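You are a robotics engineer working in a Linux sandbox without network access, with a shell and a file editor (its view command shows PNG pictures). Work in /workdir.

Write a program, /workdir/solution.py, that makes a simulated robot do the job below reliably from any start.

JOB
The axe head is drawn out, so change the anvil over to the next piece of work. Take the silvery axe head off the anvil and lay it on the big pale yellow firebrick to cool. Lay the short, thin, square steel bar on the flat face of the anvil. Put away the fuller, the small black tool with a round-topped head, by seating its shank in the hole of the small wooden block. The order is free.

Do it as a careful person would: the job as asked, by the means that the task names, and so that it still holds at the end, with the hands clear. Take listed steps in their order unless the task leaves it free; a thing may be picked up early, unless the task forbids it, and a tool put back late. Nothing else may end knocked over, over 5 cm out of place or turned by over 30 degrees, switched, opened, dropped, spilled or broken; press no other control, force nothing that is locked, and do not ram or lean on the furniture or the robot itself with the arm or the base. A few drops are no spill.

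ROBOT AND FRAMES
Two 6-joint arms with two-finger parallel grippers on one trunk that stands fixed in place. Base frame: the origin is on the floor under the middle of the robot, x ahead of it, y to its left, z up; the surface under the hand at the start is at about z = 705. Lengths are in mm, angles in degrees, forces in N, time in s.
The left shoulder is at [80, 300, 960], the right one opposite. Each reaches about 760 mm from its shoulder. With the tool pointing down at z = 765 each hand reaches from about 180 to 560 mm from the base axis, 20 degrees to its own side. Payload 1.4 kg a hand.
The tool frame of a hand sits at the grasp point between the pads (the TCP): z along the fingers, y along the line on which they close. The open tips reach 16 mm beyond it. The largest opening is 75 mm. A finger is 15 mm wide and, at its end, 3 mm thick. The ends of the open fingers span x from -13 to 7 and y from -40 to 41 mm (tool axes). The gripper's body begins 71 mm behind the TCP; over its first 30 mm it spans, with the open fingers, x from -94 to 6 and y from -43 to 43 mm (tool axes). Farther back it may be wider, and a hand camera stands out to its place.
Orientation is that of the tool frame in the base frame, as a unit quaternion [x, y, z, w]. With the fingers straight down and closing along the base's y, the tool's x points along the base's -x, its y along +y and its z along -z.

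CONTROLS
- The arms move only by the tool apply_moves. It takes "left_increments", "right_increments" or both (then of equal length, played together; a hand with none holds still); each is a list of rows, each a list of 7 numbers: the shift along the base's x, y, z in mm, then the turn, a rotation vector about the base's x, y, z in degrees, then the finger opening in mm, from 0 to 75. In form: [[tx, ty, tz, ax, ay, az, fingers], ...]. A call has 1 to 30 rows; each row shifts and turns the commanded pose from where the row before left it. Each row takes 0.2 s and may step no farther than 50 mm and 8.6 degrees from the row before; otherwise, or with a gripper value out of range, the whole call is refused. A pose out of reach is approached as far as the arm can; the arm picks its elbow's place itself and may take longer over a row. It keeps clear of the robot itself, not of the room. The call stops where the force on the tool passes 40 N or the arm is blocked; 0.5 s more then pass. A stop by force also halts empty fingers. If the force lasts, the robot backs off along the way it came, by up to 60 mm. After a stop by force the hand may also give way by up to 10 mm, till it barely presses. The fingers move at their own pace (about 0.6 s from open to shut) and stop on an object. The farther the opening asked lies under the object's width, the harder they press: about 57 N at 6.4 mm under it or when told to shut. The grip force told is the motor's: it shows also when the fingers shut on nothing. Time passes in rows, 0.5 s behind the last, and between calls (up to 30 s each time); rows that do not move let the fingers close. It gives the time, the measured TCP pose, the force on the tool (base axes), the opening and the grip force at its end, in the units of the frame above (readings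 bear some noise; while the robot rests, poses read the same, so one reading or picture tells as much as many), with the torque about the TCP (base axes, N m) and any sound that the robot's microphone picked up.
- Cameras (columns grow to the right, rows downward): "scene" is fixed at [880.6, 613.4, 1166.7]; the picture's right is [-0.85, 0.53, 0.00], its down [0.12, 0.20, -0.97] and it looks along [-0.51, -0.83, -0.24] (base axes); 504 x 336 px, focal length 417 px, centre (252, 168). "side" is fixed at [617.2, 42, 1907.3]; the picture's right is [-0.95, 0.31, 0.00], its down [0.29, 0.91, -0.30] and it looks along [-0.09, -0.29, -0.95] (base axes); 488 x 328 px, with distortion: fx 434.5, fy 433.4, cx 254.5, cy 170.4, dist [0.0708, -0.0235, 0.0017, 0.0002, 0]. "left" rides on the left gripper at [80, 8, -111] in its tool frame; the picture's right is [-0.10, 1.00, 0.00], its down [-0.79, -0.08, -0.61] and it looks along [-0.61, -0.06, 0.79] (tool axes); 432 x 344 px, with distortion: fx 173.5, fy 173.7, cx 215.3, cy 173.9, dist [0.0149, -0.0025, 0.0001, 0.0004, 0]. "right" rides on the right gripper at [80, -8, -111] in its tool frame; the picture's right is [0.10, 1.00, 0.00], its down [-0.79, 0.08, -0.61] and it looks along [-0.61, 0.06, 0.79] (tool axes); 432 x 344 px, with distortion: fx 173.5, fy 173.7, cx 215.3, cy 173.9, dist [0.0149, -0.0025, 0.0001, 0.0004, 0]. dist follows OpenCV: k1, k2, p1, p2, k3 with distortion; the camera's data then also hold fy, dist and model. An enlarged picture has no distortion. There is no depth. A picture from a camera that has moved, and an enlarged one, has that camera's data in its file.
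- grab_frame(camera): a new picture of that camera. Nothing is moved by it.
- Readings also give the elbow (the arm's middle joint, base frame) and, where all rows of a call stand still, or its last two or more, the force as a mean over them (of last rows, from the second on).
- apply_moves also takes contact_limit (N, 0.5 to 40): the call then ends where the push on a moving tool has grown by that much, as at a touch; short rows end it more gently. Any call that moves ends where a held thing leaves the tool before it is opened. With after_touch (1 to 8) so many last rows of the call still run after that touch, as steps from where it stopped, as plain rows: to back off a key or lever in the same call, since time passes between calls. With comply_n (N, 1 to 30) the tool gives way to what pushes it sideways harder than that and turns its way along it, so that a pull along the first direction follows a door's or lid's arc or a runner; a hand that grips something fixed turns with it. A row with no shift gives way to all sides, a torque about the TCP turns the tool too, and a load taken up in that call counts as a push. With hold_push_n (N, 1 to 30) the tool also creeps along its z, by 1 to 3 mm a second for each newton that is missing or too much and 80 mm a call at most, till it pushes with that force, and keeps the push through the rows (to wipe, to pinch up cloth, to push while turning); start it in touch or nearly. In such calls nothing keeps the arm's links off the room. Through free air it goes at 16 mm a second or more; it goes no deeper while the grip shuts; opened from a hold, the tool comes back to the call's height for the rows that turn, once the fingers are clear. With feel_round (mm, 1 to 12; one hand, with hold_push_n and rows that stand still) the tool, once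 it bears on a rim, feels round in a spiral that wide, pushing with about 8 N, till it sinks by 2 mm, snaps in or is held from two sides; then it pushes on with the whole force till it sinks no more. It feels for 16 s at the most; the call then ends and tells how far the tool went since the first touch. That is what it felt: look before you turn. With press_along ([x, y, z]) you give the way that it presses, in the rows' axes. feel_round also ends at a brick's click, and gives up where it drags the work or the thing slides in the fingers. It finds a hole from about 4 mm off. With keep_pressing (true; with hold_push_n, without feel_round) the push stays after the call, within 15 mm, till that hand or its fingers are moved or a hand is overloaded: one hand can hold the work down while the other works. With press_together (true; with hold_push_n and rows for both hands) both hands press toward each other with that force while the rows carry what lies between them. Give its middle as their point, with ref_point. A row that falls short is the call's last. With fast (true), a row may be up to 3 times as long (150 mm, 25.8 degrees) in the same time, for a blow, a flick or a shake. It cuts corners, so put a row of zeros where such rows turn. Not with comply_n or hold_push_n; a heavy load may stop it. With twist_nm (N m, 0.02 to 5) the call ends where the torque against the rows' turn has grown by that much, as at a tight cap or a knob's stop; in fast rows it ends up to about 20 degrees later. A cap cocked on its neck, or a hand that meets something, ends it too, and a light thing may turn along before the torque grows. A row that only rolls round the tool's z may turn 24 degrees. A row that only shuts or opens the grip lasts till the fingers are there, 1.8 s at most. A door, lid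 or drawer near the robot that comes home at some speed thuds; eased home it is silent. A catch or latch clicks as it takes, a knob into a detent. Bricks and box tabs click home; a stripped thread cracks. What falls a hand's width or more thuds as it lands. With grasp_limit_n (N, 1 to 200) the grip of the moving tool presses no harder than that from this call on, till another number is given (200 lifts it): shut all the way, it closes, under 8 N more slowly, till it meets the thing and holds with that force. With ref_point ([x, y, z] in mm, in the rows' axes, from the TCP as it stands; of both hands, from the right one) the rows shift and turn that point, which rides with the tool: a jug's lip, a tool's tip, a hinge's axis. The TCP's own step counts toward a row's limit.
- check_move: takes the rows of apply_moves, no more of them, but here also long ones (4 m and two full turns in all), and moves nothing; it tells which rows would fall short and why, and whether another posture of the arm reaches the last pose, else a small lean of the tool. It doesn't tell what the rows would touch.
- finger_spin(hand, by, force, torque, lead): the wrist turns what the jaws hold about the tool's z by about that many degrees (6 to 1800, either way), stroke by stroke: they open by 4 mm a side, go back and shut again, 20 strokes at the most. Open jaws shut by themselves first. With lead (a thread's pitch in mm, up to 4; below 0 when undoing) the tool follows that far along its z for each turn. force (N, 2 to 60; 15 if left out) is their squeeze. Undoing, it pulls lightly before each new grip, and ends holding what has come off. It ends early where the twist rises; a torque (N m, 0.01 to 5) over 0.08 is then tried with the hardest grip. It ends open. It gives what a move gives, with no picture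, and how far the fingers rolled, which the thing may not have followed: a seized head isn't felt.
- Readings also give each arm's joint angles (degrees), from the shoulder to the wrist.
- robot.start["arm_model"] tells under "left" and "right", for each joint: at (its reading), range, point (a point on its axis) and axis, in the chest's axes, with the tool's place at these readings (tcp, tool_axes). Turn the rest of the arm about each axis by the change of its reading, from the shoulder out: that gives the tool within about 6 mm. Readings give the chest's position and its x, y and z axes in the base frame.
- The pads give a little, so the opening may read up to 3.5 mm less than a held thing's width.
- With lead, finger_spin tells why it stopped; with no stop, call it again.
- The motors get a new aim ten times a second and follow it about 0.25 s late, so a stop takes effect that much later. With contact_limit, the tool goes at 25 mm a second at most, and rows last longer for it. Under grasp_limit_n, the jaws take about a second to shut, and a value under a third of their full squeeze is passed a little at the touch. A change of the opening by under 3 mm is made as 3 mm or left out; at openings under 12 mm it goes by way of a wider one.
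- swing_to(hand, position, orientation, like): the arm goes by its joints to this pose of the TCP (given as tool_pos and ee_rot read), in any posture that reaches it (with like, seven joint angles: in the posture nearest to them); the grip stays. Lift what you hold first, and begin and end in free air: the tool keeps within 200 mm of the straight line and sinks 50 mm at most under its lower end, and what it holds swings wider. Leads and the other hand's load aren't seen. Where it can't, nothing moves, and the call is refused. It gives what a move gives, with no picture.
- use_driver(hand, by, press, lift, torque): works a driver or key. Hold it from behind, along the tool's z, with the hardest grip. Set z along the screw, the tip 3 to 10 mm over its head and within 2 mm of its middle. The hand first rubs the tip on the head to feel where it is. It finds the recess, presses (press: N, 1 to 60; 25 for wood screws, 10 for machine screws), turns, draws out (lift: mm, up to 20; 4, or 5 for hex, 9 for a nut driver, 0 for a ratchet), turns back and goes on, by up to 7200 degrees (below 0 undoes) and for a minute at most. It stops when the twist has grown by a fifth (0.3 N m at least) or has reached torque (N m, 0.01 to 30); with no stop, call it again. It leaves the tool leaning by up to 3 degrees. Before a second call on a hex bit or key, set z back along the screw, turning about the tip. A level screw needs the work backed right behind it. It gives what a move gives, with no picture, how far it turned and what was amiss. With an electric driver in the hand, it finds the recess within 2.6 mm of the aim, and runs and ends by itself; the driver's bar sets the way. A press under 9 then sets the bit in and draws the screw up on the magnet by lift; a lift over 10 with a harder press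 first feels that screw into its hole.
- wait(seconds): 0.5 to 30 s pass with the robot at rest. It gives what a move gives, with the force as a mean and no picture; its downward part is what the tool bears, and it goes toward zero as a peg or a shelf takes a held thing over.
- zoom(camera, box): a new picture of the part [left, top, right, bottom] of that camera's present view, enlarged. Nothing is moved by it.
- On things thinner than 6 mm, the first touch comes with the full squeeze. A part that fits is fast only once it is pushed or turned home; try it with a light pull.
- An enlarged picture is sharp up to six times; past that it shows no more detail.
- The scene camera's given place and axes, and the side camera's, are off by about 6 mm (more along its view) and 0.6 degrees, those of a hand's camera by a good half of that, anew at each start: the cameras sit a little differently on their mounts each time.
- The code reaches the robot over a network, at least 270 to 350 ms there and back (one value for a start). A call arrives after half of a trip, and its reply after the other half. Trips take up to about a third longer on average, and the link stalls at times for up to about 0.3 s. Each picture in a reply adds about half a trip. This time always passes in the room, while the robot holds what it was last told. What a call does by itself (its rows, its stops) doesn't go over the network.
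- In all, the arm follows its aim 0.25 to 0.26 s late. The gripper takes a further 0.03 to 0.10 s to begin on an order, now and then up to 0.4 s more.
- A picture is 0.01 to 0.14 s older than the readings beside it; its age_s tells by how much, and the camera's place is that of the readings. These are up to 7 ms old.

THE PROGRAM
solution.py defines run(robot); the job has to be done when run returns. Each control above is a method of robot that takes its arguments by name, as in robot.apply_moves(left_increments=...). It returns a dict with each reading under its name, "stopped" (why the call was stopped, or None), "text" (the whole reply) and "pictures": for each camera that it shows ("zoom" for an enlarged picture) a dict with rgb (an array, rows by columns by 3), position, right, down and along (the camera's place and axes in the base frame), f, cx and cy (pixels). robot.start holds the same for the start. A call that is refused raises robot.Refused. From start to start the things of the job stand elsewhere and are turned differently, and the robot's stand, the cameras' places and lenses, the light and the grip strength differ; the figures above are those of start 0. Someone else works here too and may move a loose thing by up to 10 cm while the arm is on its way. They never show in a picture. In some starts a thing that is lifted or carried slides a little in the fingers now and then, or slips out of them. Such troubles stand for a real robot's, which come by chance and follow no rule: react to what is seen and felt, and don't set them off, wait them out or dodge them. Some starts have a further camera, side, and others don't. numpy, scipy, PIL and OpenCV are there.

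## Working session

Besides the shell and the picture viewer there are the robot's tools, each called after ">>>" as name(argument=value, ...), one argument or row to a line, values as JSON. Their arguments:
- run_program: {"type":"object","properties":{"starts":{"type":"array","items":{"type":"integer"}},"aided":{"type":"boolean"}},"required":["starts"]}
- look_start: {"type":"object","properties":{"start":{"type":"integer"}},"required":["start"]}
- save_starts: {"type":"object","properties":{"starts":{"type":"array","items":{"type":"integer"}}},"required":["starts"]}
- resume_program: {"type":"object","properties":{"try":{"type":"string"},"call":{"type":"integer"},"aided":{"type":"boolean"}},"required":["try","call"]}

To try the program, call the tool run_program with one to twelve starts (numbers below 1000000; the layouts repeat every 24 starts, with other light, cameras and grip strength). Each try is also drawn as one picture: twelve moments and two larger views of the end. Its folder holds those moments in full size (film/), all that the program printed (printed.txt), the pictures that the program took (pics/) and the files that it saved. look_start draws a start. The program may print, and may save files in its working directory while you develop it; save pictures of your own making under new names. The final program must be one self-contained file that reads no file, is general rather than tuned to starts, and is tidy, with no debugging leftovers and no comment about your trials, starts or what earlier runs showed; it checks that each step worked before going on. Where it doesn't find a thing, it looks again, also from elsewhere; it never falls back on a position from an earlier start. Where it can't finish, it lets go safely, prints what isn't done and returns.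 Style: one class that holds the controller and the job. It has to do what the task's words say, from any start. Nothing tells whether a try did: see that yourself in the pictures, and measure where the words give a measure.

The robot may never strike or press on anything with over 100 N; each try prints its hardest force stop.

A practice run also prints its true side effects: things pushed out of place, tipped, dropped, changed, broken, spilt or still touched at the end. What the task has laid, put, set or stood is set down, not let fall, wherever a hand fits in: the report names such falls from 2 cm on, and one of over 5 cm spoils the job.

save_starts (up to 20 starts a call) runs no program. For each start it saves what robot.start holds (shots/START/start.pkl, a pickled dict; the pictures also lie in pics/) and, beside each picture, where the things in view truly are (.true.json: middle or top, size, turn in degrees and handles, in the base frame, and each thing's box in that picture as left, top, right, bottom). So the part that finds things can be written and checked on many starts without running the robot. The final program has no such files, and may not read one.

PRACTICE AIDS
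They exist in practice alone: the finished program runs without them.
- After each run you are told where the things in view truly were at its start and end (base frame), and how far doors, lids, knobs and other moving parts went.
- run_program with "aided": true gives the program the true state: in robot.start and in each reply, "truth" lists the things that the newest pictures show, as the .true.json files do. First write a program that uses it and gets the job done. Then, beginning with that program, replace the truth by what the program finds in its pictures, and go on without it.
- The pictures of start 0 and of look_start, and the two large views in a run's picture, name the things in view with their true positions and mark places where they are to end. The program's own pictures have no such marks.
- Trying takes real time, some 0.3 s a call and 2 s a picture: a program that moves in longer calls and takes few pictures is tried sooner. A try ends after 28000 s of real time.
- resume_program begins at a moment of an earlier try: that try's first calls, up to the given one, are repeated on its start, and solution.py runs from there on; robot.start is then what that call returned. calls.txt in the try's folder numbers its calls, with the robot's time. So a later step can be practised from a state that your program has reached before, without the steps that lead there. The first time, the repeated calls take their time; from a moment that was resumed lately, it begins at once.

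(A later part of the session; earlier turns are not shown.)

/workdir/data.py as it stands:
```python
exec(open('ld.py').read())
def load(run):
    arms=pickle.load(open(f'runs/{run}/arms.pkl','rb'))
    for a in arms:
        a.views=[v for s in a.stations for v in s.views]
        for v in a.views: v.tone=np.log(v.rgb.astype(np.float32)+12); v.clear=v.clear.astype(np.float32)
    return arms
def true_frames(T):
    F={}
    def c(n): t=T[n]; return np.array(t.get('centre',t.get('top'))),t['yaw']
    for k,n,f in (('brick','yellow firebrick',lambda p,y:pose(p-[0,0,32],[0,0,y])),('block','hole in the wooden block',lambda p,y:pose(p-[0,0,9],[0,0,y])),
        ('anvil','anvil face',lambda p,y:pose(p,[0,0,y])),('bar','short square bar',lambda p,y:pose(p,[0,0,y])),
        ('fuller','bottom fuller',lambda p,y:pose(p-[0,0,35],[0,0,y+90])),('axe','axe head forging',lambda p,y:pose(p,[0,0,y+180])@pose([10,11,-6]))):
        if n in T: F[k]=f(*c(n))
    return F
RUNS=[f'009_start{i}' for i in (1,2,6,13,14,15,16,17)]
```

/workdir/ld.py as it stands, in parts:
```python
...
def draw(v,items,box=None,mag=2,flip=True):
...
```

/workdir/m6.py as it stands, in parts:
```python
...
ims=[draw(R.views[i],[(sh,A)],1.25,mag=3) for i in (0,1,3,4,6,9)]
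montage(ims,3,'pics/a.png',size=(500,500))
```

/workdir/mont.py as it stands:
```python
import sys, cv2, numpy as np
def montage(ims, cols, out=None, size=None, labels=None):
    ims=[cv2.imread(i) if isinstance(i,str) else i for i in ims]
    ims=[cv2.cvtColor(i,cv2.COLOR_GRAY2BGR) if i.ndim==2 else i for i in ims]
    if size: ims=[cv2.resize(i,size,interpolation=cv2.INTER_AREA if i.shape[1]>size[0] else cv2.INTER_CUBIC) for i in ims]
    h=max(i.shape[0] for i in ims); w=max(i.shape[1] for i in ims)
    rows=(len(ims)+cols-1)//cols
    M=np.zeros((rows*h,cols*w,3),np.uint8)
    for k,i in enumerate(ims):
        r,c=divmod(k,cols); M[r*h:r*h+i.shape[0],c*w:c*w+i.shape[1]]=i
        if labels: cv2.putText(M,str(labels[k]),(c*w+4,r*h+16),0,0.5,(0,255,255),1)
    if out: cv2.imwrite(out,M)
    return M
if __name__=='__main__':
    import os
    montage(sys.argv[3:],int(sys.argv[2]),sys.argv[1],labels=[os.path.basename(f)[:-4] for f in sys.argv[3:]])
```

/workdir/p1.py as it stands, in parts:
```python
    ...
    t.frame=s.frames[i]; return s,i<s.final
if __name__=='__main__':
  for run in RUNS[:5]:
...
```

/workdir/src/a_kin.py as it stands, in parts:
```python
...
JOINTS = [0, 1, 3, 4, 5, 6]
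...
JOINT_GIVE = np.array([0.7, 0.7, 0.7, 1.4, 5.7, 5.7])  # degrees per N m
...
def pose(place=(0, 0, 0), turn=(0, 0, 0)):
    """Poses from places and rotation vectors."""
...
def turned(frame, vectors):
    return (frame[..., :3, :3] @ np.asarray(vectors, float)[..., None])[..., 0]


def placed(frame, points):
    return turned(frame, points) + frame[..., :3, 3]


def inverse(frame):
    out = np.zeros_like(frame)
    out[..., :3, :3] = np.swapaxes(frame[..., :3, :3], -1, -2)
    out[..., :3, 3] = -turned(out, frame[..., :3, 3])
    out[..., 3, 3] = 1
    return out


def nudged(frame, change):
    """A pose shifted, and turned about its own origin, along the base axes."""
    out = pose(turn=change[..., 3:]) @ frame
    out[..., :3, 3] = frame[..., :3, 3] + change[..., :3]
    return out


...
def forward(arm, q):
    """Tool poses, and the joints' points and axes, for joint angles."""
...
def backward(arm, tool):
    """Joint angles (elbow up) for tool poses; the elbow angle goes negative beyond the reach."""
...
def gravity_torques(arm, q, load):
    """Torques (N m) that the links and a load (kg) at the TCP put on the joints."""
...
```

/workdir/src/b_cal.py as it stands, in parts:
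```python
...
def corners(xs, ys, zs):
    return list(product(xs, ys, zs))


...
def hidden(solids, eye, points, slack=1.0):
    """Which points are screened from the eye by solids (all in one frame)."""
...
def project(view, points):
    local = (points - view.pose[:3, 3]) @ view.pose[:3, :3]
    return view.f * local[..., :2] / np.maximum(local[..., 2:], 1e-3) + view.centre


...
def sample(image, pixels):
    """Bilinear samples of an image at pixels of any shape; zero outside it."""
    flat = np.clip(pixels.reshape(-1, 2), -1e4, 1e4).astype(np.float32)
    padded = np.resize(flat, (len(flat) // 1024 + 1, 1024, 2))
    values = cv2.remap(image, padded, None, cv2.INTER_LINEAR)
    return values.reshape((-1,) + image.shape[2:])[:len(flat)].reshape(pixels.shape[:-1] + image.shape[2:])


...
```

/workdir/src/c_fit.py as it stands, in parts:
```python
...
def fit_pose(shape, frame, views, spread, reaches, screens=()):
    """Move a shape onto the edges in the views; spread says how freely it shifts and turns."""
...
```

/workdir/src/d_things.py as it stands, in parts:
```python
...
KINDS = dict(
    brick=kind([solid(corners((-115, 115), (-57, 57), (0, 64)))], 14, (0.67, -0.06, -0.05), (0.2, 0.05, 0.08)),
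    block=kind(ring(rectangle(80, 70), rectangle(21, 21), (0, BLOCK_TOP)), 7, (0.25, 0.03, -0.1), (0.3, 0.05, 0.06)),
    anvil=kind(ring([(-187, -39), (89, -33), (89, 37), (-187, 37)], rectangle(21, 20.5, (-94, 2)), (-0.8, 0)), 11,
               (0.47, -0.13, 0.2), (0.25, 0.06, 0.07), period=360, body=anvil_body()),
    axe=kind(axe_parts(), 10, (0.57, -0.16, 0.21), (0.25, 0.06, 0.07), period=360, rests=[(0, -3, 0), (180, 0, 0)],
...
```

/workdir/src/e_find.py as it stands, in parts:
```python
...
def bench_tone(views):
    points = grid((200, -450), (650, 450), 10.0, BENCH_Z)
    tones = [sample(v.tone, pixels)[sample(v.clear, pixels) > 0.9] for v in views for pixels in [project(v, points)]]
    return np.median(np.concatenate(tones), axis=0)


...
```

```bash
cd /workdir; cut -c1-170 runs/011_start13/lines.txt | grep -v "^left_" | awk 'NR<=22 || NR>62' | head -90
```

```text
 14 t  32 survey     brick  [ 495.2 -140.8  729.3] yaw 45 tilt 0 s 0.66  err [ 0.2  0.2 -7.7] true yaw -135 tilt 0
 14 t  32 survey     block  [ 458.1 -388.7  721.8] yaw 45 tilt 0 s 0.63
 14 t  32 survey     anvil  [ 668.9 -283.9  912.9] yaw -80 tilt 0 s 0.70
 14 t  32 survey     axe    [ 652.2 -409.7  926.9] yaw 97 tilt 180 s 0.40  err [-59.8 -74.7   0.9] true yaw -169 tilt 0
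 14 t  32 survey     bar    [ 658.4 -410.6  916.5] yaw 102 tilt 0 s 0.54  err [ 78.4  42.4 205.5] true yaw -45 tilt 0
 14 t  32 survey     fuller [538.9  86.7 733.5] yaw -2 tilt 0 s 0.55  err [ 1.9  1.7 -6.5] true yaw -90 tilt 0
 18 t  55 recognise  axe    [ 655.6 -400.9  924.2] yaw 86 tilt 180 s 0.34  err [-56.4 -65.9  -1.8] true yaw -169 tilt 0
 18 t  55 find       axe    [ 636.8 -296.9  924.5] yaw 102 tilt 180 s 0.42  err [-75.2  38.1  -1.5] true yaw -169 tilt 0
 18 t  55 find       axe    [ 641.3 -338.7  926.4] yaw 101 tilt 180 s 0.36  err [-70.7  -3.7   0.4] true yaw -169 tilt 0
 22 t  64 recognise  bar    [ 663.2 -423.6  916.5] yaw 99 tilt 0 s 0.31  err [ 83.2  29.4 205.5] true yaw -45 tilt 0
 22 t  64 find       bar    [ 637.3 -294.9  915.4] yaw 103 tilt 0 s 0.35  err [ 57.3 158.1 204.4] true yaw -45 tilt 0
 22 t  64 find       bar    [ 661.3 -431.6  918.1] yaw 99 tilt 0 s 0.32  err [ 81.3  21.4 207.1] true yaw -45 tilt 0
 26 t  74 recognise  bar    [ 650.4 -418.6  916.5] yaw 102 tilt 0 s 0.00  err [ 70.4  34.4 205.5] true yaw -45 tilt 0
 26 t  74 find       bar    [169.3 -70.1 710.9] yaw 90 tilt 0 s 0.40  err [-410.7  382.9   -0.1] true yaw -45 tilt 0
 26 t  74 find       bar    [  93.3 -127.6  711.1] yaw 166 tilt 0 s 0.10  err [-486.7  325.4    0.1] true yaw -45 tilt 0
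 26 t  74 plan right bar    [169.3 -70.1 721.9] yaw -90 tilt 145 s 13.61
   STOP 27 time_s: 81.9
 31 t  91 recognise  bar    [169.9 -73.1 711.2] yaw 90 tilt 0 s 0.24  err [-410.1  379.9    0.2] true yaw -45 tilt 0
 31 t  91 find       bar    [144.5 -93.6 711. ] yaw 90 tilt 0 s 0.23  err [-435.5  359.4    0. ] true yaw -45 tilt 0
 31 t  91 find       bar    [ 65.7 -79.6 711.1] yaw 2 tilt 0 s 0.09  err [-514.3  373.4    0.1] true yaw -45 tilt 0
 35 t  97 recognise  bar    [170.2 -72.2 710.9] yaw 90 tilt 0 s 0.39  err [-409.8  380.8   -0.1] true yaw -45 tilt 0
 35 t  97 plan right bar    [170.2 -72.2 721.9] yaw -90 tilt 145 s 13.65
101 t 281 grasp      fuller [544.4  83.2 740.9] yaw -1 tilt 0 s 0.00 gaps [75.1, 75.1]
105 t 289 held       fuller [531.9  71.8 758. ] yaw -1 tilt 5 s 0.78  err [ 6.9 -0.2 -0. ] true yaw -91 tilt 4 ch [-0.4 -0.8  0.4] [0.1 1.5 0. ]
105 t 289 goal       fuller [ 458.1 -388.7  746.8] yaw -45 tilt 0 s 1.03
   STOP 106 stopped in row 19 (right hand): the held thing left the tool; the commanded pose is now the measured one
113 t 310 recognise  fuller [528.8  80.1 712.1] yaw -13 tilt 3 s 0.11  err [ 91.8  46.1 -12.9] true yaw -51 tilt 90
113 t 310 find       fuller [438.5  38.4 719.1] yaw -142 tilt 90 s 0.48  err [ 1.5  4.4 -5.9] true yaw -51 tilt 90
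113 t 310 find       fuller [558.3 239.8 724.7] yaw -155 tilt 71 s 0.29  err [121.3 205.8  -0.3] true yaw -51 tilt 90
113 t 310 plan right fuller [427.   53.  683.7] yaw -52 tilt 180 s 10.80
117 t 331 recognise  fuller [436.5  39.4 723.6] yaw -142 tilt 90 s 0.63  err [-0.5  5.4 -1.4] true yaw -51 tilt 90
119 t 340 grasp      fuller [437.1  39.  724.8] yaw -142 tilt 90 s 0.00 gaps [74.5, 75.1]
123 t 347 held       fuller [435.6  36.  748.4] yaw -142 tilt 89 s 0.71  err [0.6 4.  0.4] true yaw -134 tilt 90 ch [-0.2 -0.3 -1.6] [-0.9 -0.4  0.1]
123 t 347 goal       fuller [344. -60. 725.] yaw -150 tilt 90 s 6.11
127 t 365 down       fuller [345.4 -57.1 730.3] yaw -150 tilt 90 s 0.00
128 t 369 laid       fuller [344.6 -56.4 725.9] yaw -150 tilt 89 s 0.00 gaps [43.9, 75.1]
135 t 386 recognise  fuller [345.9 -56.1 720.8] yaw -150 tilt 89 s 0.55  err [ 0.9  3.9 -4.2] true yaw -59 tilt 90
135 t 386 plan right fuller [345.  -54.3 696.8] yaw -60 tilt 146 s 6.20
145 t 404 recognise  fuller [339.3 -47.5 720.3] yaw -150 tilt 89 s 0.41  err [-5.7 12.5 -4.7] true yaw -59 tilt 90
147 t 413 grasp      fuller [339.2 -47.9 720.6] yaw -151 tilt 89 s 0.00 gaps [74.8, 75.1]
151 t 421 held       fuller [344.4 -44.1 748.4] yaw -151 tilt 98 s 0.41  err [-3.6 10.9 -1.6] true yaw 61 tilt 89 ch [-1.5  8.6 -2.2] [10.1  0.1  0.2]
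151 t 421 goal       fuller [ 458.2 -388.7  754.8] yaw 45 tilt 0 s 5.23
157 t 450 held       fuller [ 453.5 -386.3  801.3] yaw 45 tilt 17 s 0.55  err [-6.5  1.7  3.3] true yaw -45 tilt 10 ch [ 0.  14.4 -3.2] [16.8  0.1  0. ]
157 t 450 recognise  block  [ 457.9 -391.8  727. ] yaw 45 tilt 0 s 0.67
   miss [ 0.5 17.3 62.4]
164 t 483 held       fuller [ 459.6 -397.   786.1] yaw 45 tilt 26 s 0.53  err [-2.4 -2.   0.1] true yaw -45 tilt 26 ch [  0.3 -23.4   3.8] [-27.3   0.    0.1]
164 t 483 recognise  block  [ 471.4 -412.   727.6] yaw 45 tilt 0 s 0.59
   miss [ 1.4  3.2 48.8]
172 t 520 held       fuller [ 470.9 -412.   792.4] yaw 45 tilt 0 s 0.77  err [-2.1 -4.   0.4] true yaw -45 tilt 1 ch [-0.1  1.3 -0.4] [ 0.2 -0.1  0.1]
172 t 520 recognise  block  [ 474.5 -410.3  727.1] yaw 44 tilt 0 s 0.35
   miss [-0.1  0.4 51.4]
   depth [  5.5 -12.4  43.9]
176 t 536 held       fuller [ 479.  -413.6  790.6] yaw 45 tilt 4 s 0.73  err [-4.  -0.6  2.6] true yaw -45 tilt 2 ch [0.  1.6 1.9] [-1.3  0.1  0. ]
176 t 536 recognise  block  [ 475.2 -409.5  727.2] yaw 44 tilt 0 s 0.39
   miss [ 0.1 -7.9 50.1]
181 t 557 held       fuller [ 478.  -411.2  792.1] yaw 44 tilt 2 s 0.77  err [-2.  -3.2  1.1] true yaw -46 tilt 2 ch [ 0.7 -0.8 -1. ] [ 1.8 -0.2  0.1]
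181 t 557 recognise  block  [ 475.2 -409.6  726.7] yaw 45 tilt 0 s 0.37
   miss [ 1.  -2.  52.1]
186 t 577 held       fuller [ 475.1 -409.4  791.4] yaw 45 tilt 0 s 0.78  err [-2.9 -2.4  1.4] true yaw -45 tilt 0 ch [-0.1 -0.1  0.4] [-0.2  0.   0. ]
186 t 577 recognise  block  [ 472.3 -406.9  726.7] yaw 44 tilt 0 s 0.38
   miss [ 0.3 -3.7 51.3]
188 t 582 held       fuller [ 472.9 -407.1  790.9] yaw 44 tilt 0 s 0.81  err [-2.1 -3.1  0.9] true yaw -46 tilt 1 ch [-0.1 -0.2 -0.5] [-0.2 -0.   0.1]
188 t 582 recognise  block  [ 475.2 -409.9  726.8] yaw 44 tilt 0 s 0.38
   miss [ 0.4  3.4 50.7]
   depth [  6.  -12.8  45.6]
193 t 603 held       fuller [ 482.6 -412.3  789.8] yaw 43 tilt 4 s 0.70  err [-3.4 -1.3  1.8] true yaw -46 tilt 2 ch [0.3 1.5 1.4] [-1.1  0.1  0. ]
193 t 603 recognise  block  [ 475.7 -409.5  727.1] yaw 45 tilt 0 s 0.38
   miss [ 3.1 -9.  49.4]
198 t 623 held       fuller [ 473.3 -408.9  788.5] yaw 45 tilt 1 s 0.73  err [-3.7 -1.9  1.5] true yaw -44 tilt 3 ch [-0.5  0.9 -0.4] [ 0.8  0.2 -0. ]
198 t 623 recognise  block  [ 477.6 -412.5  726.7] yaw 44 tilt 0 s 0.39
   miss [-0.7  6.3 48.4]
200 t 629 held       fuller [ 478.3 -414.3  791.3] yaw 44 tilt 1 s 0.78  err [-2.7 -2.3  1.3] true yaw -46 tilt 2 ch [-0.4 -1.8 -0.3] [ 0.5 -0.2  0. ]
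200 t 629 recognise  block  [ 475.  -410.   726.9] yaw 45 tilt 0 s 0.37
   miss [-0.5 -5.1 51.1]
202 t 635 held       fuller [ 475.6 -410.6  790.7] yaw 45 tilt 0 s 0.78  err [-2.4 -2.6  1.7] true yaw -45 tilt 1 ch [ 0.3  0.  -0.6] [0.3 0.  0. ]
202 t 635 recognise  block  [ 475.4 -409.7  727. ] yaw 45 tilt 0 s 0.34
   miss [ 0.1 -0.6 50.4]
   depth [  5.4 -11.8  46. ]
206 t 650 held       fuller [ 478.8 -408.4  793.7] yaw 44 tilt 5 s 0.69  err [-7.2  2.6  3.7] true yaw -46 tilt 2 ch [0.2 4.9 3. ] [-2.6  0.5 -0.1]
206 t 650 recognise  block  [ 475.3 -409.9  727. ] yaw 45 tilt 0 s 0.38
   miss [ 3.5 -4.6 53.5]
211 t 671 held       fuller [ 475.7 -410.8  789.3] yaw 45 tilt 1 s 0.73  err [-5.3  0.2  3.3] true yaw -45 tilt 4 ch [-0.2 -0.8 -1. ] [1.2 0.  0. ]
211 t 671 recognise  block  [ 472.3 -407.   726.8] yaw 45 tilt 0 s 0.39
   miss [-0.4 -4.2 49.2]
216 t 691 held       fuller [ 474.2 -408.5  789.5] yaw 45 tilt 1 s 0.78  err [-3.8 -1.5  1.5] true yaw -45 tilt 3 ch [-0.2 -2.3 -0.8] [ 1.  -0.3  0.1]
216 t 691 recognise  block  [ 481.9 -416.2  726.7] yaw 45 tilt 0 s 0.31
   miss [ 0.5 -1.6 49.3]
218 t 697 held       fuller [ 474.5 -409.2  790.2] yaw 45 tilt 1 s 0.75  err [-1.5 -3.2  1.2] true yaw -45 tilt 1 ch [ 0.9 -3.5 -1.2] [-0.6 -0.3 -0. ]
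218 t 697 recognise  block  [ 475.5 -409.9  726.7] yaw 44 tilt 0 s 0.38
   miss [-0.   0.9 50.2]
```

```bash
cd /workdir; cut -c1-170 runs/011_start2/lines.txt; python - <<'E'
import pickle
d=pickle.load(open('runs/011_start13/log.pkl','rb'))
t=d['calls'][26][2]['text']; print(t[t.index('right_tool_pos'):])
E
```

```text
 14 t  33 survey     brick  [ 492.1 -211.1  732.3] yaw 46 tilt 0 s 0.63  err [-2.9  0.9 -4.7] true yaw -135 tilt 0
 14 t  33 survey     block  [ 458.4 -458.9  724.1] yaw 46 tilt 0 s 0.59
 14 t  33 survey     anvil  [ 664.2 -353.4  915.8] yaw -80 tilt 0 s 0.66
 14 t  33 survey     axe    [ 709.3 -398.6  925.8] yaw 16 tilt 3 s 0.44  err [-2.7  7.4 -0.2] true yaw -169 tilt 0
 14 t  33 survey     bar    [ 800.8 -101.9  706.4] yaw 45 tilt 0 s 0.50  err [220.8 421.1  -4.6] true yaw -45 tilt 0
 14 t  33 survey     fuller [532.2  15.6 736.6] yaw 0 tilt 0 s 0.56  err [-4.8  1.6 -3.4] true yaw -90 tilt 0
 18 t  56 recognise  axe    [ 717.1 -400.9  921.3] yaw 16 tilt 3 s 0.40  err [ 5.1  5.1 -4.7] true yaw -169 tilt 0
 18 t  56 plan right axe    [ 735.  -394.5  935. ] yaw -164 tilt 122 s 6.13
 28 t  75 recognise  axe    [ 724.1 -398.6  922.4] yaw 10 tilt 3 s 0.45  err [12.1  7.4 -3.6] true yaw -169 tilt 0
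 31 t  89 grasp      axe    [ 724.3 -398.4  924. ] yaw 10 tilt 3 s 0.00 gaps [75.0, 75.0]
 35 t  98 held       axe    [ 723.9 -394.7  951.8] yaw 12 tilt 24 s 0.56  err [14.9  8.3 -4.2] true yaw -168 tilt 25 ch [14.  -0.5 -6.9] [ -0.4 -23.    2.2]
 35 t  98 goal       axe    [ 491.9 -211.4  774.9] yaw 46 tilt 3 s 0.18
 41 t 131 down       axe    [ 495.2 -209.7  783.5] yaw 46 tilt 4 s 0.00
 42 t 135 laid       axe    [ 494.3 -211.1  775.4] yaw 46 tilt 3 s 0.00 gaps [29.4, 75.0]
 49 t 154 recognise  axe    [ 485.9 -217.3  775.5] yaw 42 tilt 3 s 0.69  err [-4.1 -0.3 -5.5] true yaw -138 tilt 4
 53 t 160 recognise  bar    [804.2 -96.8 708.4] yaw 45 tilt 0 s 0.61  err [224.2 426.2  -2.6] true yaw -45 tilt 0
 57 t 169 recognise  fuller [532.2  15.7 737.6] yaw 1 tilt 0 s 0.67  err [-4.8  1.7 -2.4] true yaw -90 tilt 0
 57 t 169 plan right fuller [532.   33.4 725.6] yaw -89 tilt 150 s 5.14
 61 t 184 recognise  fuller [514.6  12.6 736.9] yaw 14 tilt 0 s 0.16  err [94.6 -2.4  9.9] true yaw -85 tilt 90
 65 t 192 recognise  fuller [529.2  25.4 736.7] yaw 4 tilt 0 s 0.15  err [109.2  10.4   9.7] true yaw -85 tilt 90
 65 t 192 find       fuller [565.5 185.3 729.6] yaw 133 tilt 121 s 0.33  err [145.5 170.3   2.6] true yaw -85 tilt 90
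 65 t 192 find       fuller [420.7 -23.7 740. ] yaw 17 tilt 0 s 0.32  err [  0.7 -38.7  13. ] true yaw -85 tilt 90
 69 t 210 recognise  fuller [527.7  27.1 737.9] yaw -5 tilt 0 s 0.16  err [107.7  12.1  10.9] true yaw -85 tilt 90
 69 t 210 find       fuller [420.  -23.7 739.6] yaw 16 tilt 0 s 0.32  err [  0.  -38.7  12.6] true yaw -85 tilt 90
 69 t 210 find       fuller [566.5 185.  729. ] yaw 140 tilt 121 s 0.32  err [146.5 170.    2. ] true yaw -85 tilt 90
 73 t 220 recognise  fuller [534.5   5.1 737.6] yaw -3 tilt 0 s 0.09  err [114.5  -9.9  10.6] true yaw -85 tilt 90
 73 t 220 find       fuller [ 152.1 -143.   740.7] yaw -123 tilt 0 s 0.26  err [-267.9 -158.    13.7] true yaw -85 tilt 90
 73 t 220 find       fuller [ 229.8 -210.   740.3] yaw 46 tilt 0 s 0.21  err [-190.2 -225.    13.3] true yaw -85 tilt 90
 92 t 271 recognise  fuller [524.2   7.7 737.6] yaw 1 tilt 0 s 0.00  err [104.2  -7.3  10.6] true yaw -85 tilt 90
 92 t 271 find       fuller [ 173.7 -113.   740.2] yaw 48 tilt 0 s 0.30  err [-246.3 -128.    13.2] true yaw -85 tilt 90
 92 t 271 find       fuller [184.6 -27.7 740.3] yaw -135 tilt 0 s 0.23  err [-235.4  -42.7   13.3] true yaw -85 tilt 90
111 t 318 recognise  fuller [524.2   7.7 737.6] yaw 1 tilt 0 s 0.00  err [104.2  -7.3  10.6] true yaw -85 tilt 90
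111 t 318 find       fuller [201.1 653.3 740.5] yaw 148 tilt 0 s 0.13  err [-218.9  638.3   13.5] true yaw -85 tilt 90
111 t 318 find       fuller [232.6 726.8 740.5] yaw 40 tilt 0 s 0.13  err [-187.4  711.8   13.5] true yaw -85 tilt 90
116 t 338 recognise  fuller [532.8  21.3 737.7] yaw -8 tilt 0 s 0.14  err [112.8   6.3  10.7] true yaw -85 tilt 90
116 t 338 find       fuller [395.6   5.2 739.5] yaw -116 tilt 0 s 0.30  err [-24.4  -9.8  12.5] true yaw -85 tilt 90
116 t 338 find       fuller [445.2  62.6 724.2] yaw -115 tilt 71 s 0.19  err [25.2 47.6 -2.8] true yaw -85 tilt 90
120 t 351 recognise  fuller [524.2   7.7 737.6] yaw 1 tilt 0 s 0.00  err [104.2  -7.3  10.6] true yaw -85 tilt 90
120 t 351 find       fuller [ 726.7 -306.8  724.5] yaw -174 tilt 71 s 0.51  err [ 306.7 -321.8   -2.5] true yaw -85 tilt 90
120 t 351 find       fuller [ 696.8 -252.   936.1] yaw -79 tilt 90 s 0.39  err [ 276.8 -267.   209.1] true yaw -85 tilt 90
errors [array([ 0.8, -2.1, -1.2,  1.8,  1.6,  1. ]), array([ 4.5, -1.4,  1.7,  0.6, -0.7, -4.5])] trim [ 0.   0.3 -0.4  0.2  0.1 -0.1]
right_tool_pos: [167.3, -103.6, 878.5]
right_ee_rot: [-0.662, 0.685, 0.222, 0.207]
right_contact_force: [0.1, 0.4, 2.7]
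right_wrist_torque: [-0.07, 0.0, -0.03]
right_finger_gap: 43.9
right_gripper_force: 0.0
right_joint angles: [50.9, -25.7, 0.0, 151.2, 25.9, 68.1, -31.5]
right_elbow: [0.2, -373.1, 1198.0]
right hand out of reach, approached as far as the arm can: row 24 (row 24: the arm would meet the robot's body; short by 17.0 mm and 0.0 degrees)
right joints allow a turn about the tool's z of: [70.0, 0.0]
chest position: [-0.2, -0.1, 960.0]
chest axes: [[1.0, 0.0, 0.0], [0.0, 1.0, 0.0], [0.0, 0.0, 1.0]]
```

```bash
cd /workdir; cat > lv.py <<'E'
exec(open('ld.py').read())
def loadlog(run):
    d=pickle.load(open(f'runs/{run}/log.pkl','rb')); out=[]
    for what,name,F,score,views,truth,call,frames in d['log']:
        for v in views:
            if not hasattr(v,'tone'): v.tone=np.log(v.rgb.astype(np.float32)+12); v.clear=v.clear.astype(np.float32)
        things={k:Record(name=k,shape=KINDS[k],frame=f) for k,f in frames.items() if f is not None}
        out.append(Record(what=what,name=name,frame=F,score=score,views=views,truth=truth,call=call,things=things,others=[t for k,t in things.items() if k!=name]))
    return out,d
def pic(e,i=-1,box=None,F=None):
    im=draw(e.views[i],[(KINDS[e.name],e.frame if F is None else F)],box); im=cv2.resize(im,(432,344) if box is None else (344,344),interpolation=cv2.INTER_AREA)
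    cv2.putText(im,f'{e.call} {e.what} {e.name} {e.score:.2f}',(4,16),0,.5,(0,255,255),1); return im
if __name__=='__main__':
    ims=[]
    for a in sys.argv[1:]:
        if '_' in a: log,_=loadlog(a); continue
        c,*n=a.split(':'); e=[e for e in log if e.call==int(c) and e.views and (not n or n[0] in (e.name,e.what))][0]
        ims+=[pic(e,i) for i in range(len(e.views))][-2:]
    montage(ims,4,'pics/a.png')
E
python lv.py 011_start13 101:x 2>/dev/null; python lv.py 011_start13 105 117 123 145 151 157:fuller 157:block 164:block 172:fuller 172:block 011_start2 28 35 53 65:find
```

```text
(no output)
```

View /workdir/pics/a.png

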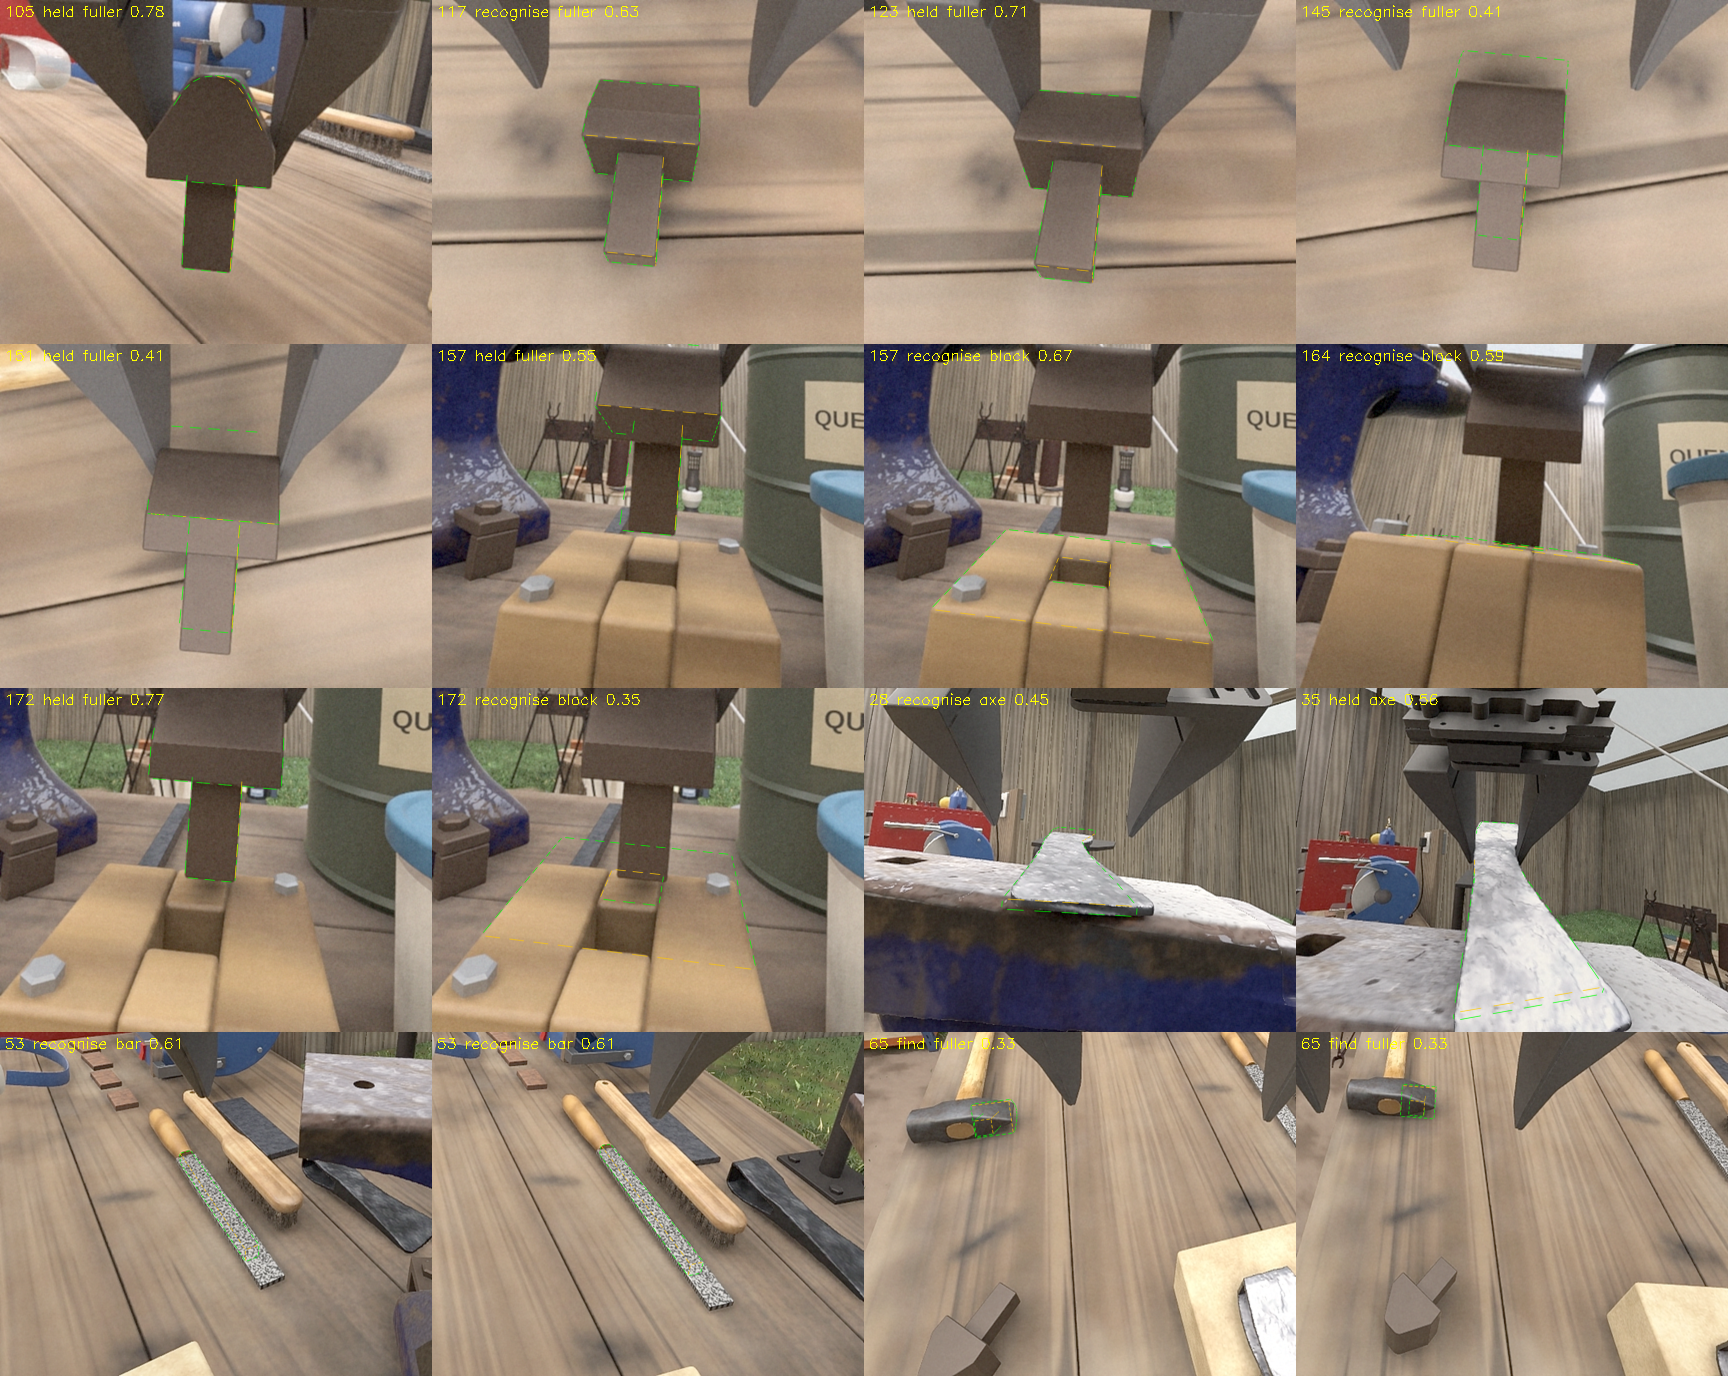

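```bash
cd /workdir; cat > c2.py <<'E'
__name__='x'; exec(open('data.py').read()); exec(open('lv.py').read())
def faces(sh,F,v):
    out=[]
    eye=placed(inverse(F),v.pose[:3,3])
    for p in sh.parts:
        for pl in p.planes:
            if pl[:3]@eye+pl[3]<=0: continue
            c=p.corners[np.abs(p.corners@pl[:3]+pl[3])<.3]
            if len(c)<3: continue
            w=np.random.default_rng(0).dirichlet(np.ones(len(c)),30); P=.3*c.mean(0)+.7*w@c
            P=P[~hidden(sh.parts,eye,P+pl[:3]*.5,.3)]; px=project(v,placed(F,P))
            if len(P)<10 or cv2.contourArea(cv2.convexHull(np.float32(project(v,placed(F,c)))))<80: continue
            t=sample(cv2.GaussianBlur(v.tone,(0,0),.8),px)[sample(v.clear,px)>.9]-v.bench
            if len(t)>5: t=np.median(t,0); out.append((turned(F,pl[:3])[2],t[1],t[0]-t[1],t[2]-t[1]))
    return out
S={k:[] for k in('fuller','bar','axe')}
for run in RUNS:
    R,L=load(run); F=true_frames(R.views[-1].truth); F['fuller']=true_frames(R.views[0].truth)['fuller']; b=bench_tone([v for v in R.views if v.tag=='survey'])
    for k,tag in (('fuller','fuller'),('bar','bar'),('axe','anvil')):
        W=[v for v in R.views if v.tag==tag]
        for v in W: v.bench=b
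        r=fit_pose(KINDS[k],F[k],W,(5,5,4,.1,.1,5),(6,4,3,2))
        for v in W: S[k]+=faces(KINDS[k],r.frame,v)
for run in ('011_start13','011_start2'):
    for e in loadlog(run)[0]:
        if e.name in('fuller','axe') and e.score>.55 and e.what!='survey' and e.views and e.call<200: S[e.name]+=faces(KINDS[e.name],e.frame,e.views[-1])
for k,a in S.items():
    a=np.array(a)
    for lo,hi in((-1,-.3),(-.3,.3),(.3,.8),(.8,1.1)):
        m=(a[:,0]>lo)&(a[:,0]<=hi)
        if m.any(): print(k,lo,hi,m.sum(),np.percentile(a[m,1:],[5,50,95],axis=0).T.round(2).tolist())
log,d=loadlog('011_start2'); e=[e for e in log if e.call==65][0]; v=e.views[1]
P=project(v,np.array([420,15,748.])).astype(int); t=np.median(v.tone[P[1]-5:P[1]+5,P[0]-5:P[0]+5].reshape(-1,3),0)-v.bench; print(t[1],t[0]-t[1],t[2]-t[1])
log,d=loadlog('011_start13')
for i in range(101,108): n,k,r=d['calls'][i-1]; print(i,n,r.get('right_finger_gap'),r.get('right_gripper_force'),r.get('right_tool_pos'),r.get('time_s'),r.get('sound'),len(k.get('right_increments',[])))
print(d['calls'][105][2]['text'][-400:])
E
python c2.py
```

```text
fuller -0.3 0.3 89 [[-1.31, -1.02, -0.51], [0.02, 0.05, 0.07], [-0.06, -0.03, 0.01]]
fuller 0.3 0.8 62 [[-0.95, -0.76, -0.37], [-0.02, -0.01, 0.02], [0.0, 0.04, 0.07]]
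fuller 0.8 1.1 88 [[-0.5, -0.27, -0.04], [-0.09, -0.04, -0.01], [0.04, 0.08, 0.14]]
bar -0.3 0.3 29 [[-1.14, -0.26, 0.18], [-0.18, -0.07, 0.05], [-0.15, 0.1, 0.24]]
bar 0.8 1.1 16 [[-0.49, -0.29, -0.23], [-0.2, -0.18, -0.11], [0.15, 0.23, 0.24]]
axe -1 -0.3 1 [[0.59, 0.59, 0.59], [-0.16, -0.16, -0.16], [0.19, 0.19, 0.19]]
axe -0.3 0.3 28 [[-0.76, -0.15, 0.53], [-0.18, -0.16, -0.04], [0.0, 0.2, 0.21]]
axe 0.8 1.1 70 [[0.26, 0.53, 0.68], [-0.17, -0.16, -0.15], [0.16, 0.2, 0.21]]
-0.107368946 -0.03892517 0.07982111
101 apply_moves 75.1 0.0 [542.7, 82.8, 752.8] 280.9 None 30
102 apply_moves 39.8 52.4 [541.7, 82.8, 752.4] 283.0 None 4
103 apply_moves 39.8 52.1 [540.2, 81.4, 754.0] 285.3 None 7
104 apply_moves 39.8 51.9 [531.7, 72.1, 771.9] 288.6 None 12
105 zoom None None None None None 0
106 apply_moves 0.0 40.4 [537.2, 73.2, 887.0] 294.3 None 30
107 apply_moves 0.0 40.2 [536.1, 72.0, 886.6] 295.8 None 3
p: 0.0
right_gripper_force: 40.4
right_joint angles: [43.7, 61.1, 0.0, 40.1, 45.1, 119.9, 37.4]
right_elbow: [241.9, -127.1, 1087.7]
right joints allow a turn about the tool's z of: [80.0, -30.0]
chest position: [-0.2, -0.1, 960.0]
chest axes: [[1.0, 0.0, 0.0], [0.0, 1.0, 0.0], [0.0, 0.0, 1.0]]
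stopped in row 19 (right hand): the held thing left the tool; the commanded pose is now the measured one
```

```bash
cd /workdir; cat > g1.py <<'E'
__name__='x'; exec(open('lv.py').read())
np.set_printoptions(precision=2,suppress=True,linewidth=190)
for run in sys.argv[1:]:
    log,d=loadlog(run); arm=d['arms'][0]; st=pickle.load(open(f'shots/{int(run[9:])%24}/start.pkl','rb')); aim=None
    for i,(n,k,r) in enumerate(d['calls']):
        if 'right_increments' not in k: continue
        rows=np.array(k['right_increments']); q=np.array(r['right_joint angles'])[JOINTS]
        if aim is None: aim=forward(arm,np.array(st['right_joint angles'])[JOINTS])[0]
        for row in rows: aim=nudged(aim,row[:6])
        if r['stopped'] or 'out of reach' in r['text']: aim=forward(arm,q)[0]; continue
        z=rows[:,2]; shake=(z[1:]*z[:-1]<0).sum()>3
        if shake and len(rows)<30 and (r['right_gripper_force']>5 or i%4==0): print(i+1,'gap',r['right_finger_gap'],'q-cmd',q-backward(arm,aim),'per kg',JOINT_GIVE*(gravity_torques(arm,q,1.)-gravity_torques(arm,q,0.)),'F',r['right_contact_force'])
E
python g1.py 011_start2 011_start13 | head -32
```

```text
39 gap 29.7 q-cmd [0.03 0.97 0.84 1.55 0.42 0.2 ] per kg [0.   2.89 2.07 1.29 1.4  0.05] F [0.3, 0.1, -4.2]
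40 gap 29.7 q-cmd [-0.08  0.88  1.18  1.7   0.39  0.02] per kg [0.   2.86 2.03 1.25 1.35 0.05] F [-0.2, -0.2, -3.3]
97 gap 75.1 q-cmd [ 0.01 -0.17  1.43 -1.56 -0.25 -0.22] per kg [ 0.    3.87  2.29  1.41 -2.72 -0.09] F [-2.2, -2.5, -0.1]
126 gap 43.9 q-cmd [-0.01  1.21  0.77 -0.67 -1.44  0.3 ] per kg [ 0.    2.39  1.17 -0.27 -2.22 -0.04] F [-1.2, 0.0, -5.0]
137 gap 74.8 q-cmd [ 0.12  0.1   0.03  0.01 -0.01 -0.03] per kg [ 0.    2.38  0.78 -1.4  -5.56  0.01] F [-1.5, -1.8, -0.2]
155 gap 43.9 q-cmd [ 0.14  1.35  0.9   4.35 -1.42  0.43] per kg [ 0.    2.53  1.81  1.99 -3.15 -0.01] F [0.3, -1.1, -5.7]
156 gap 43.9 q-cmd [ 0.07  0.85  1.    4.26 -1.37  0.29] per kg [ 0.    2.59  1.89  2.11 -2.92 -0.09] F [-1.4, 0.3, -2.0]
160 gap 43.9 q-cmd [0.14 0.58 0.35 1.8  0.12 0.16] per kg [ 0.    2.51  1.28  2.36 -1.7  -0.03] F [-0.7, 0.7, -2.3]
161 gap 43.9 q-cmd [-0.02  0.31  0.34  1.3   0.25  0.14] per kg [ 0.    2.51  1.28  2.38 -1.66 -0.05] F [-0.6, 1.1, -0.7]
162 gap 43.9 q-cmd [-0.04  0.23  0.47  0.8   0.3  -0.  ] per kg [ 0.    2.51  1.28  2.38 -1.64 -0.05] F [-0.2, 0.6, -2.0]
163 gap 43.9 q-cmd [ 0.02  0.32  0.46  0.5   0.39 -0.12] per kg [ 0.    2.51  1.28  2.39 -1.62 -0.05] F [0.4, -0.2, -1.4]
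169 gap 43.9 q-cmd [-0.01  1.14  1.16  3.89 -1.32  0.04] per kg [ 0.    2.78  2.06  1.95 -2.43 -0.11] F [0.2, -0.6, -4.6]
170 gap 43.9 q-cmd [-0.12  1.22  1.21  4.17 -1.25  0.14] per kg [ 0.    2.77  2.05  1.93 -2.49 -0.1 ] F [-1.5, -0.4, -5.1]
171 gap 43.9 q-cmd [-0.21  1.12  1.22  3.99 -1.26  0.21] per kg [ 0.    2.78  2.07  1.96 -2.46 -0.11] F [-0.9, 0.4, -4.3]
174 gap 43.9 q-cmd [-0.08  0.3   0.67  2.24 -0.21 -0.3 ] per kg [ 0.    2.85  2.04  2.07 -2.44 -0.15] F [-0.5, -0.5, 0.3]
177 gap 43.9 q-cmd [-0.07  1.33  1.22  3.66 -1.35 -0.04] per kg [ 0.    2.83  2.07  1.89 -2.52 -0.1 ] F [1.4, 0.2, -5.5]
178 gap 43.9 q-cmd [ 0.03  1.27  1.12  3.6  -1.41 -0.13] per kg [ 0.    2.83  2.08  1.9  -2.51 -0.11] F [-0.4, -0.5, -5.8]
179 gap 43.9 q-cmd [-0.07  1.35  1.14  3.7  -1.37 -0.04] per kg [ 0.    2.82  2.06  1.88 -2.53 -0.1 ] F [0.4, 0.4, -4.7]
180 gap 43.9 q-cmd [-0.13  1.21  0.84  4.06 -1.35  0.01] per kg [ 0.    2.83  2.08  1.89 -2.53 -0.11] F [-1.2, 0.4, -4.7]
182 gap 43.9 q-cmd [-0.08  0.97  1.02  4.14 -1.68 -0.1 ] per kg [ 0.    2.8   2.06  1.94 -2.56 -0.1 ] F [-0.4, -0.3, -4.9]
183 gap 43.9 q-cmd [-0.15  0.87  0.92  4.34 -1.51  0.02] per kg [ 0.    2.8   2.06  1.94 -2.6  -0.1 ] F [0.7, 0.0, -4.5]
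184 gap 43.9 q-cmd [-0.2   0.95  1.16  4.12 -1.42 -0.1 ] per kg [ 0.    2.79  2.04  1.93 -2.61 -0.09] F [-1.2, -0.5, -4.9]
185 gap 43.9 q-cmd [-0.24  0.88  1.13  4.18 -1.74 -0.28] per kg [ 0.    2.8   2.05  1.94 -2.56 -0.1 ] F [-1.7, -0.5, -5.0]
187 gap 43.9 q-cmd [-0.18  0.92  1.09  4.06 -1.5   0.03] per kg [ 0.    2.78  2.04  1.93 -2.64 -0.11] F [0.6, 0.0, -5.1]
189 gap 43.9 q-cmd [-0.15  0.85  1.26  3.96 -1.51 -0.16] per kg [ 0.    2.8   2.05  1.92 -2.63 -0.1 ] F [-0.9, 0.9, -4.6]
191 gap 43.9 q-cmd [-0.01 -0.2   0.64  2.34 -0.19 -0.37] per kg [ 0.    2.87  2.04  2.04 -2.59 -0.16] F [-2.4, 0.2, 0.0]
194 gap 43.9 q-cmd [-0.09  0.96  0.94  4.17 -1.39 -0.08] per kg [ 0.    2.83  2.08  1.92 -2.47 -0.1 ] F [-2.4, 0.4, -5.6]
195 gap 43.9 q-cmd [-0.23  0.93  0.99  4.13 -1.34 -0.03] per kg [ 0.    2.82  2.07  1.92 -2.47 -0.1 ] F [0.2, 0.0, -4.1]
196 gap 43.9 q-cmd [-0.03  1.32  0.69  3.93 -1.09  0.01] per kg [ 0.    2.84  2.07  1.92 -2.48 -0.1 ] F [1.8, -0.9, -3.9]
197 gap 43.9 q-cmd [-0.1   1.43  0.95  3.96 -1.39 -0.14] per kg [ 0.    2.81  2.05  1.9  -2.46 -0.09] F [0.1, 0.1, -5.7]
199 gap 43.9 q-cmd [-0.14  1.23  0.95  4.16 -1.41  0.05] per kg [ 0.    2.84  2.07  1.94 -2.51 -0.11] F [-0.7, 0.1, -4.2]
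201 gap 43.9 q-cmd [-0.24  1.27  0.95  3.95 -1.51 -0.04] per kg [ 0.    2.81  2.06  1.94 -2.55 -0.11] F [-0.9, 0.0, -5.2]
```

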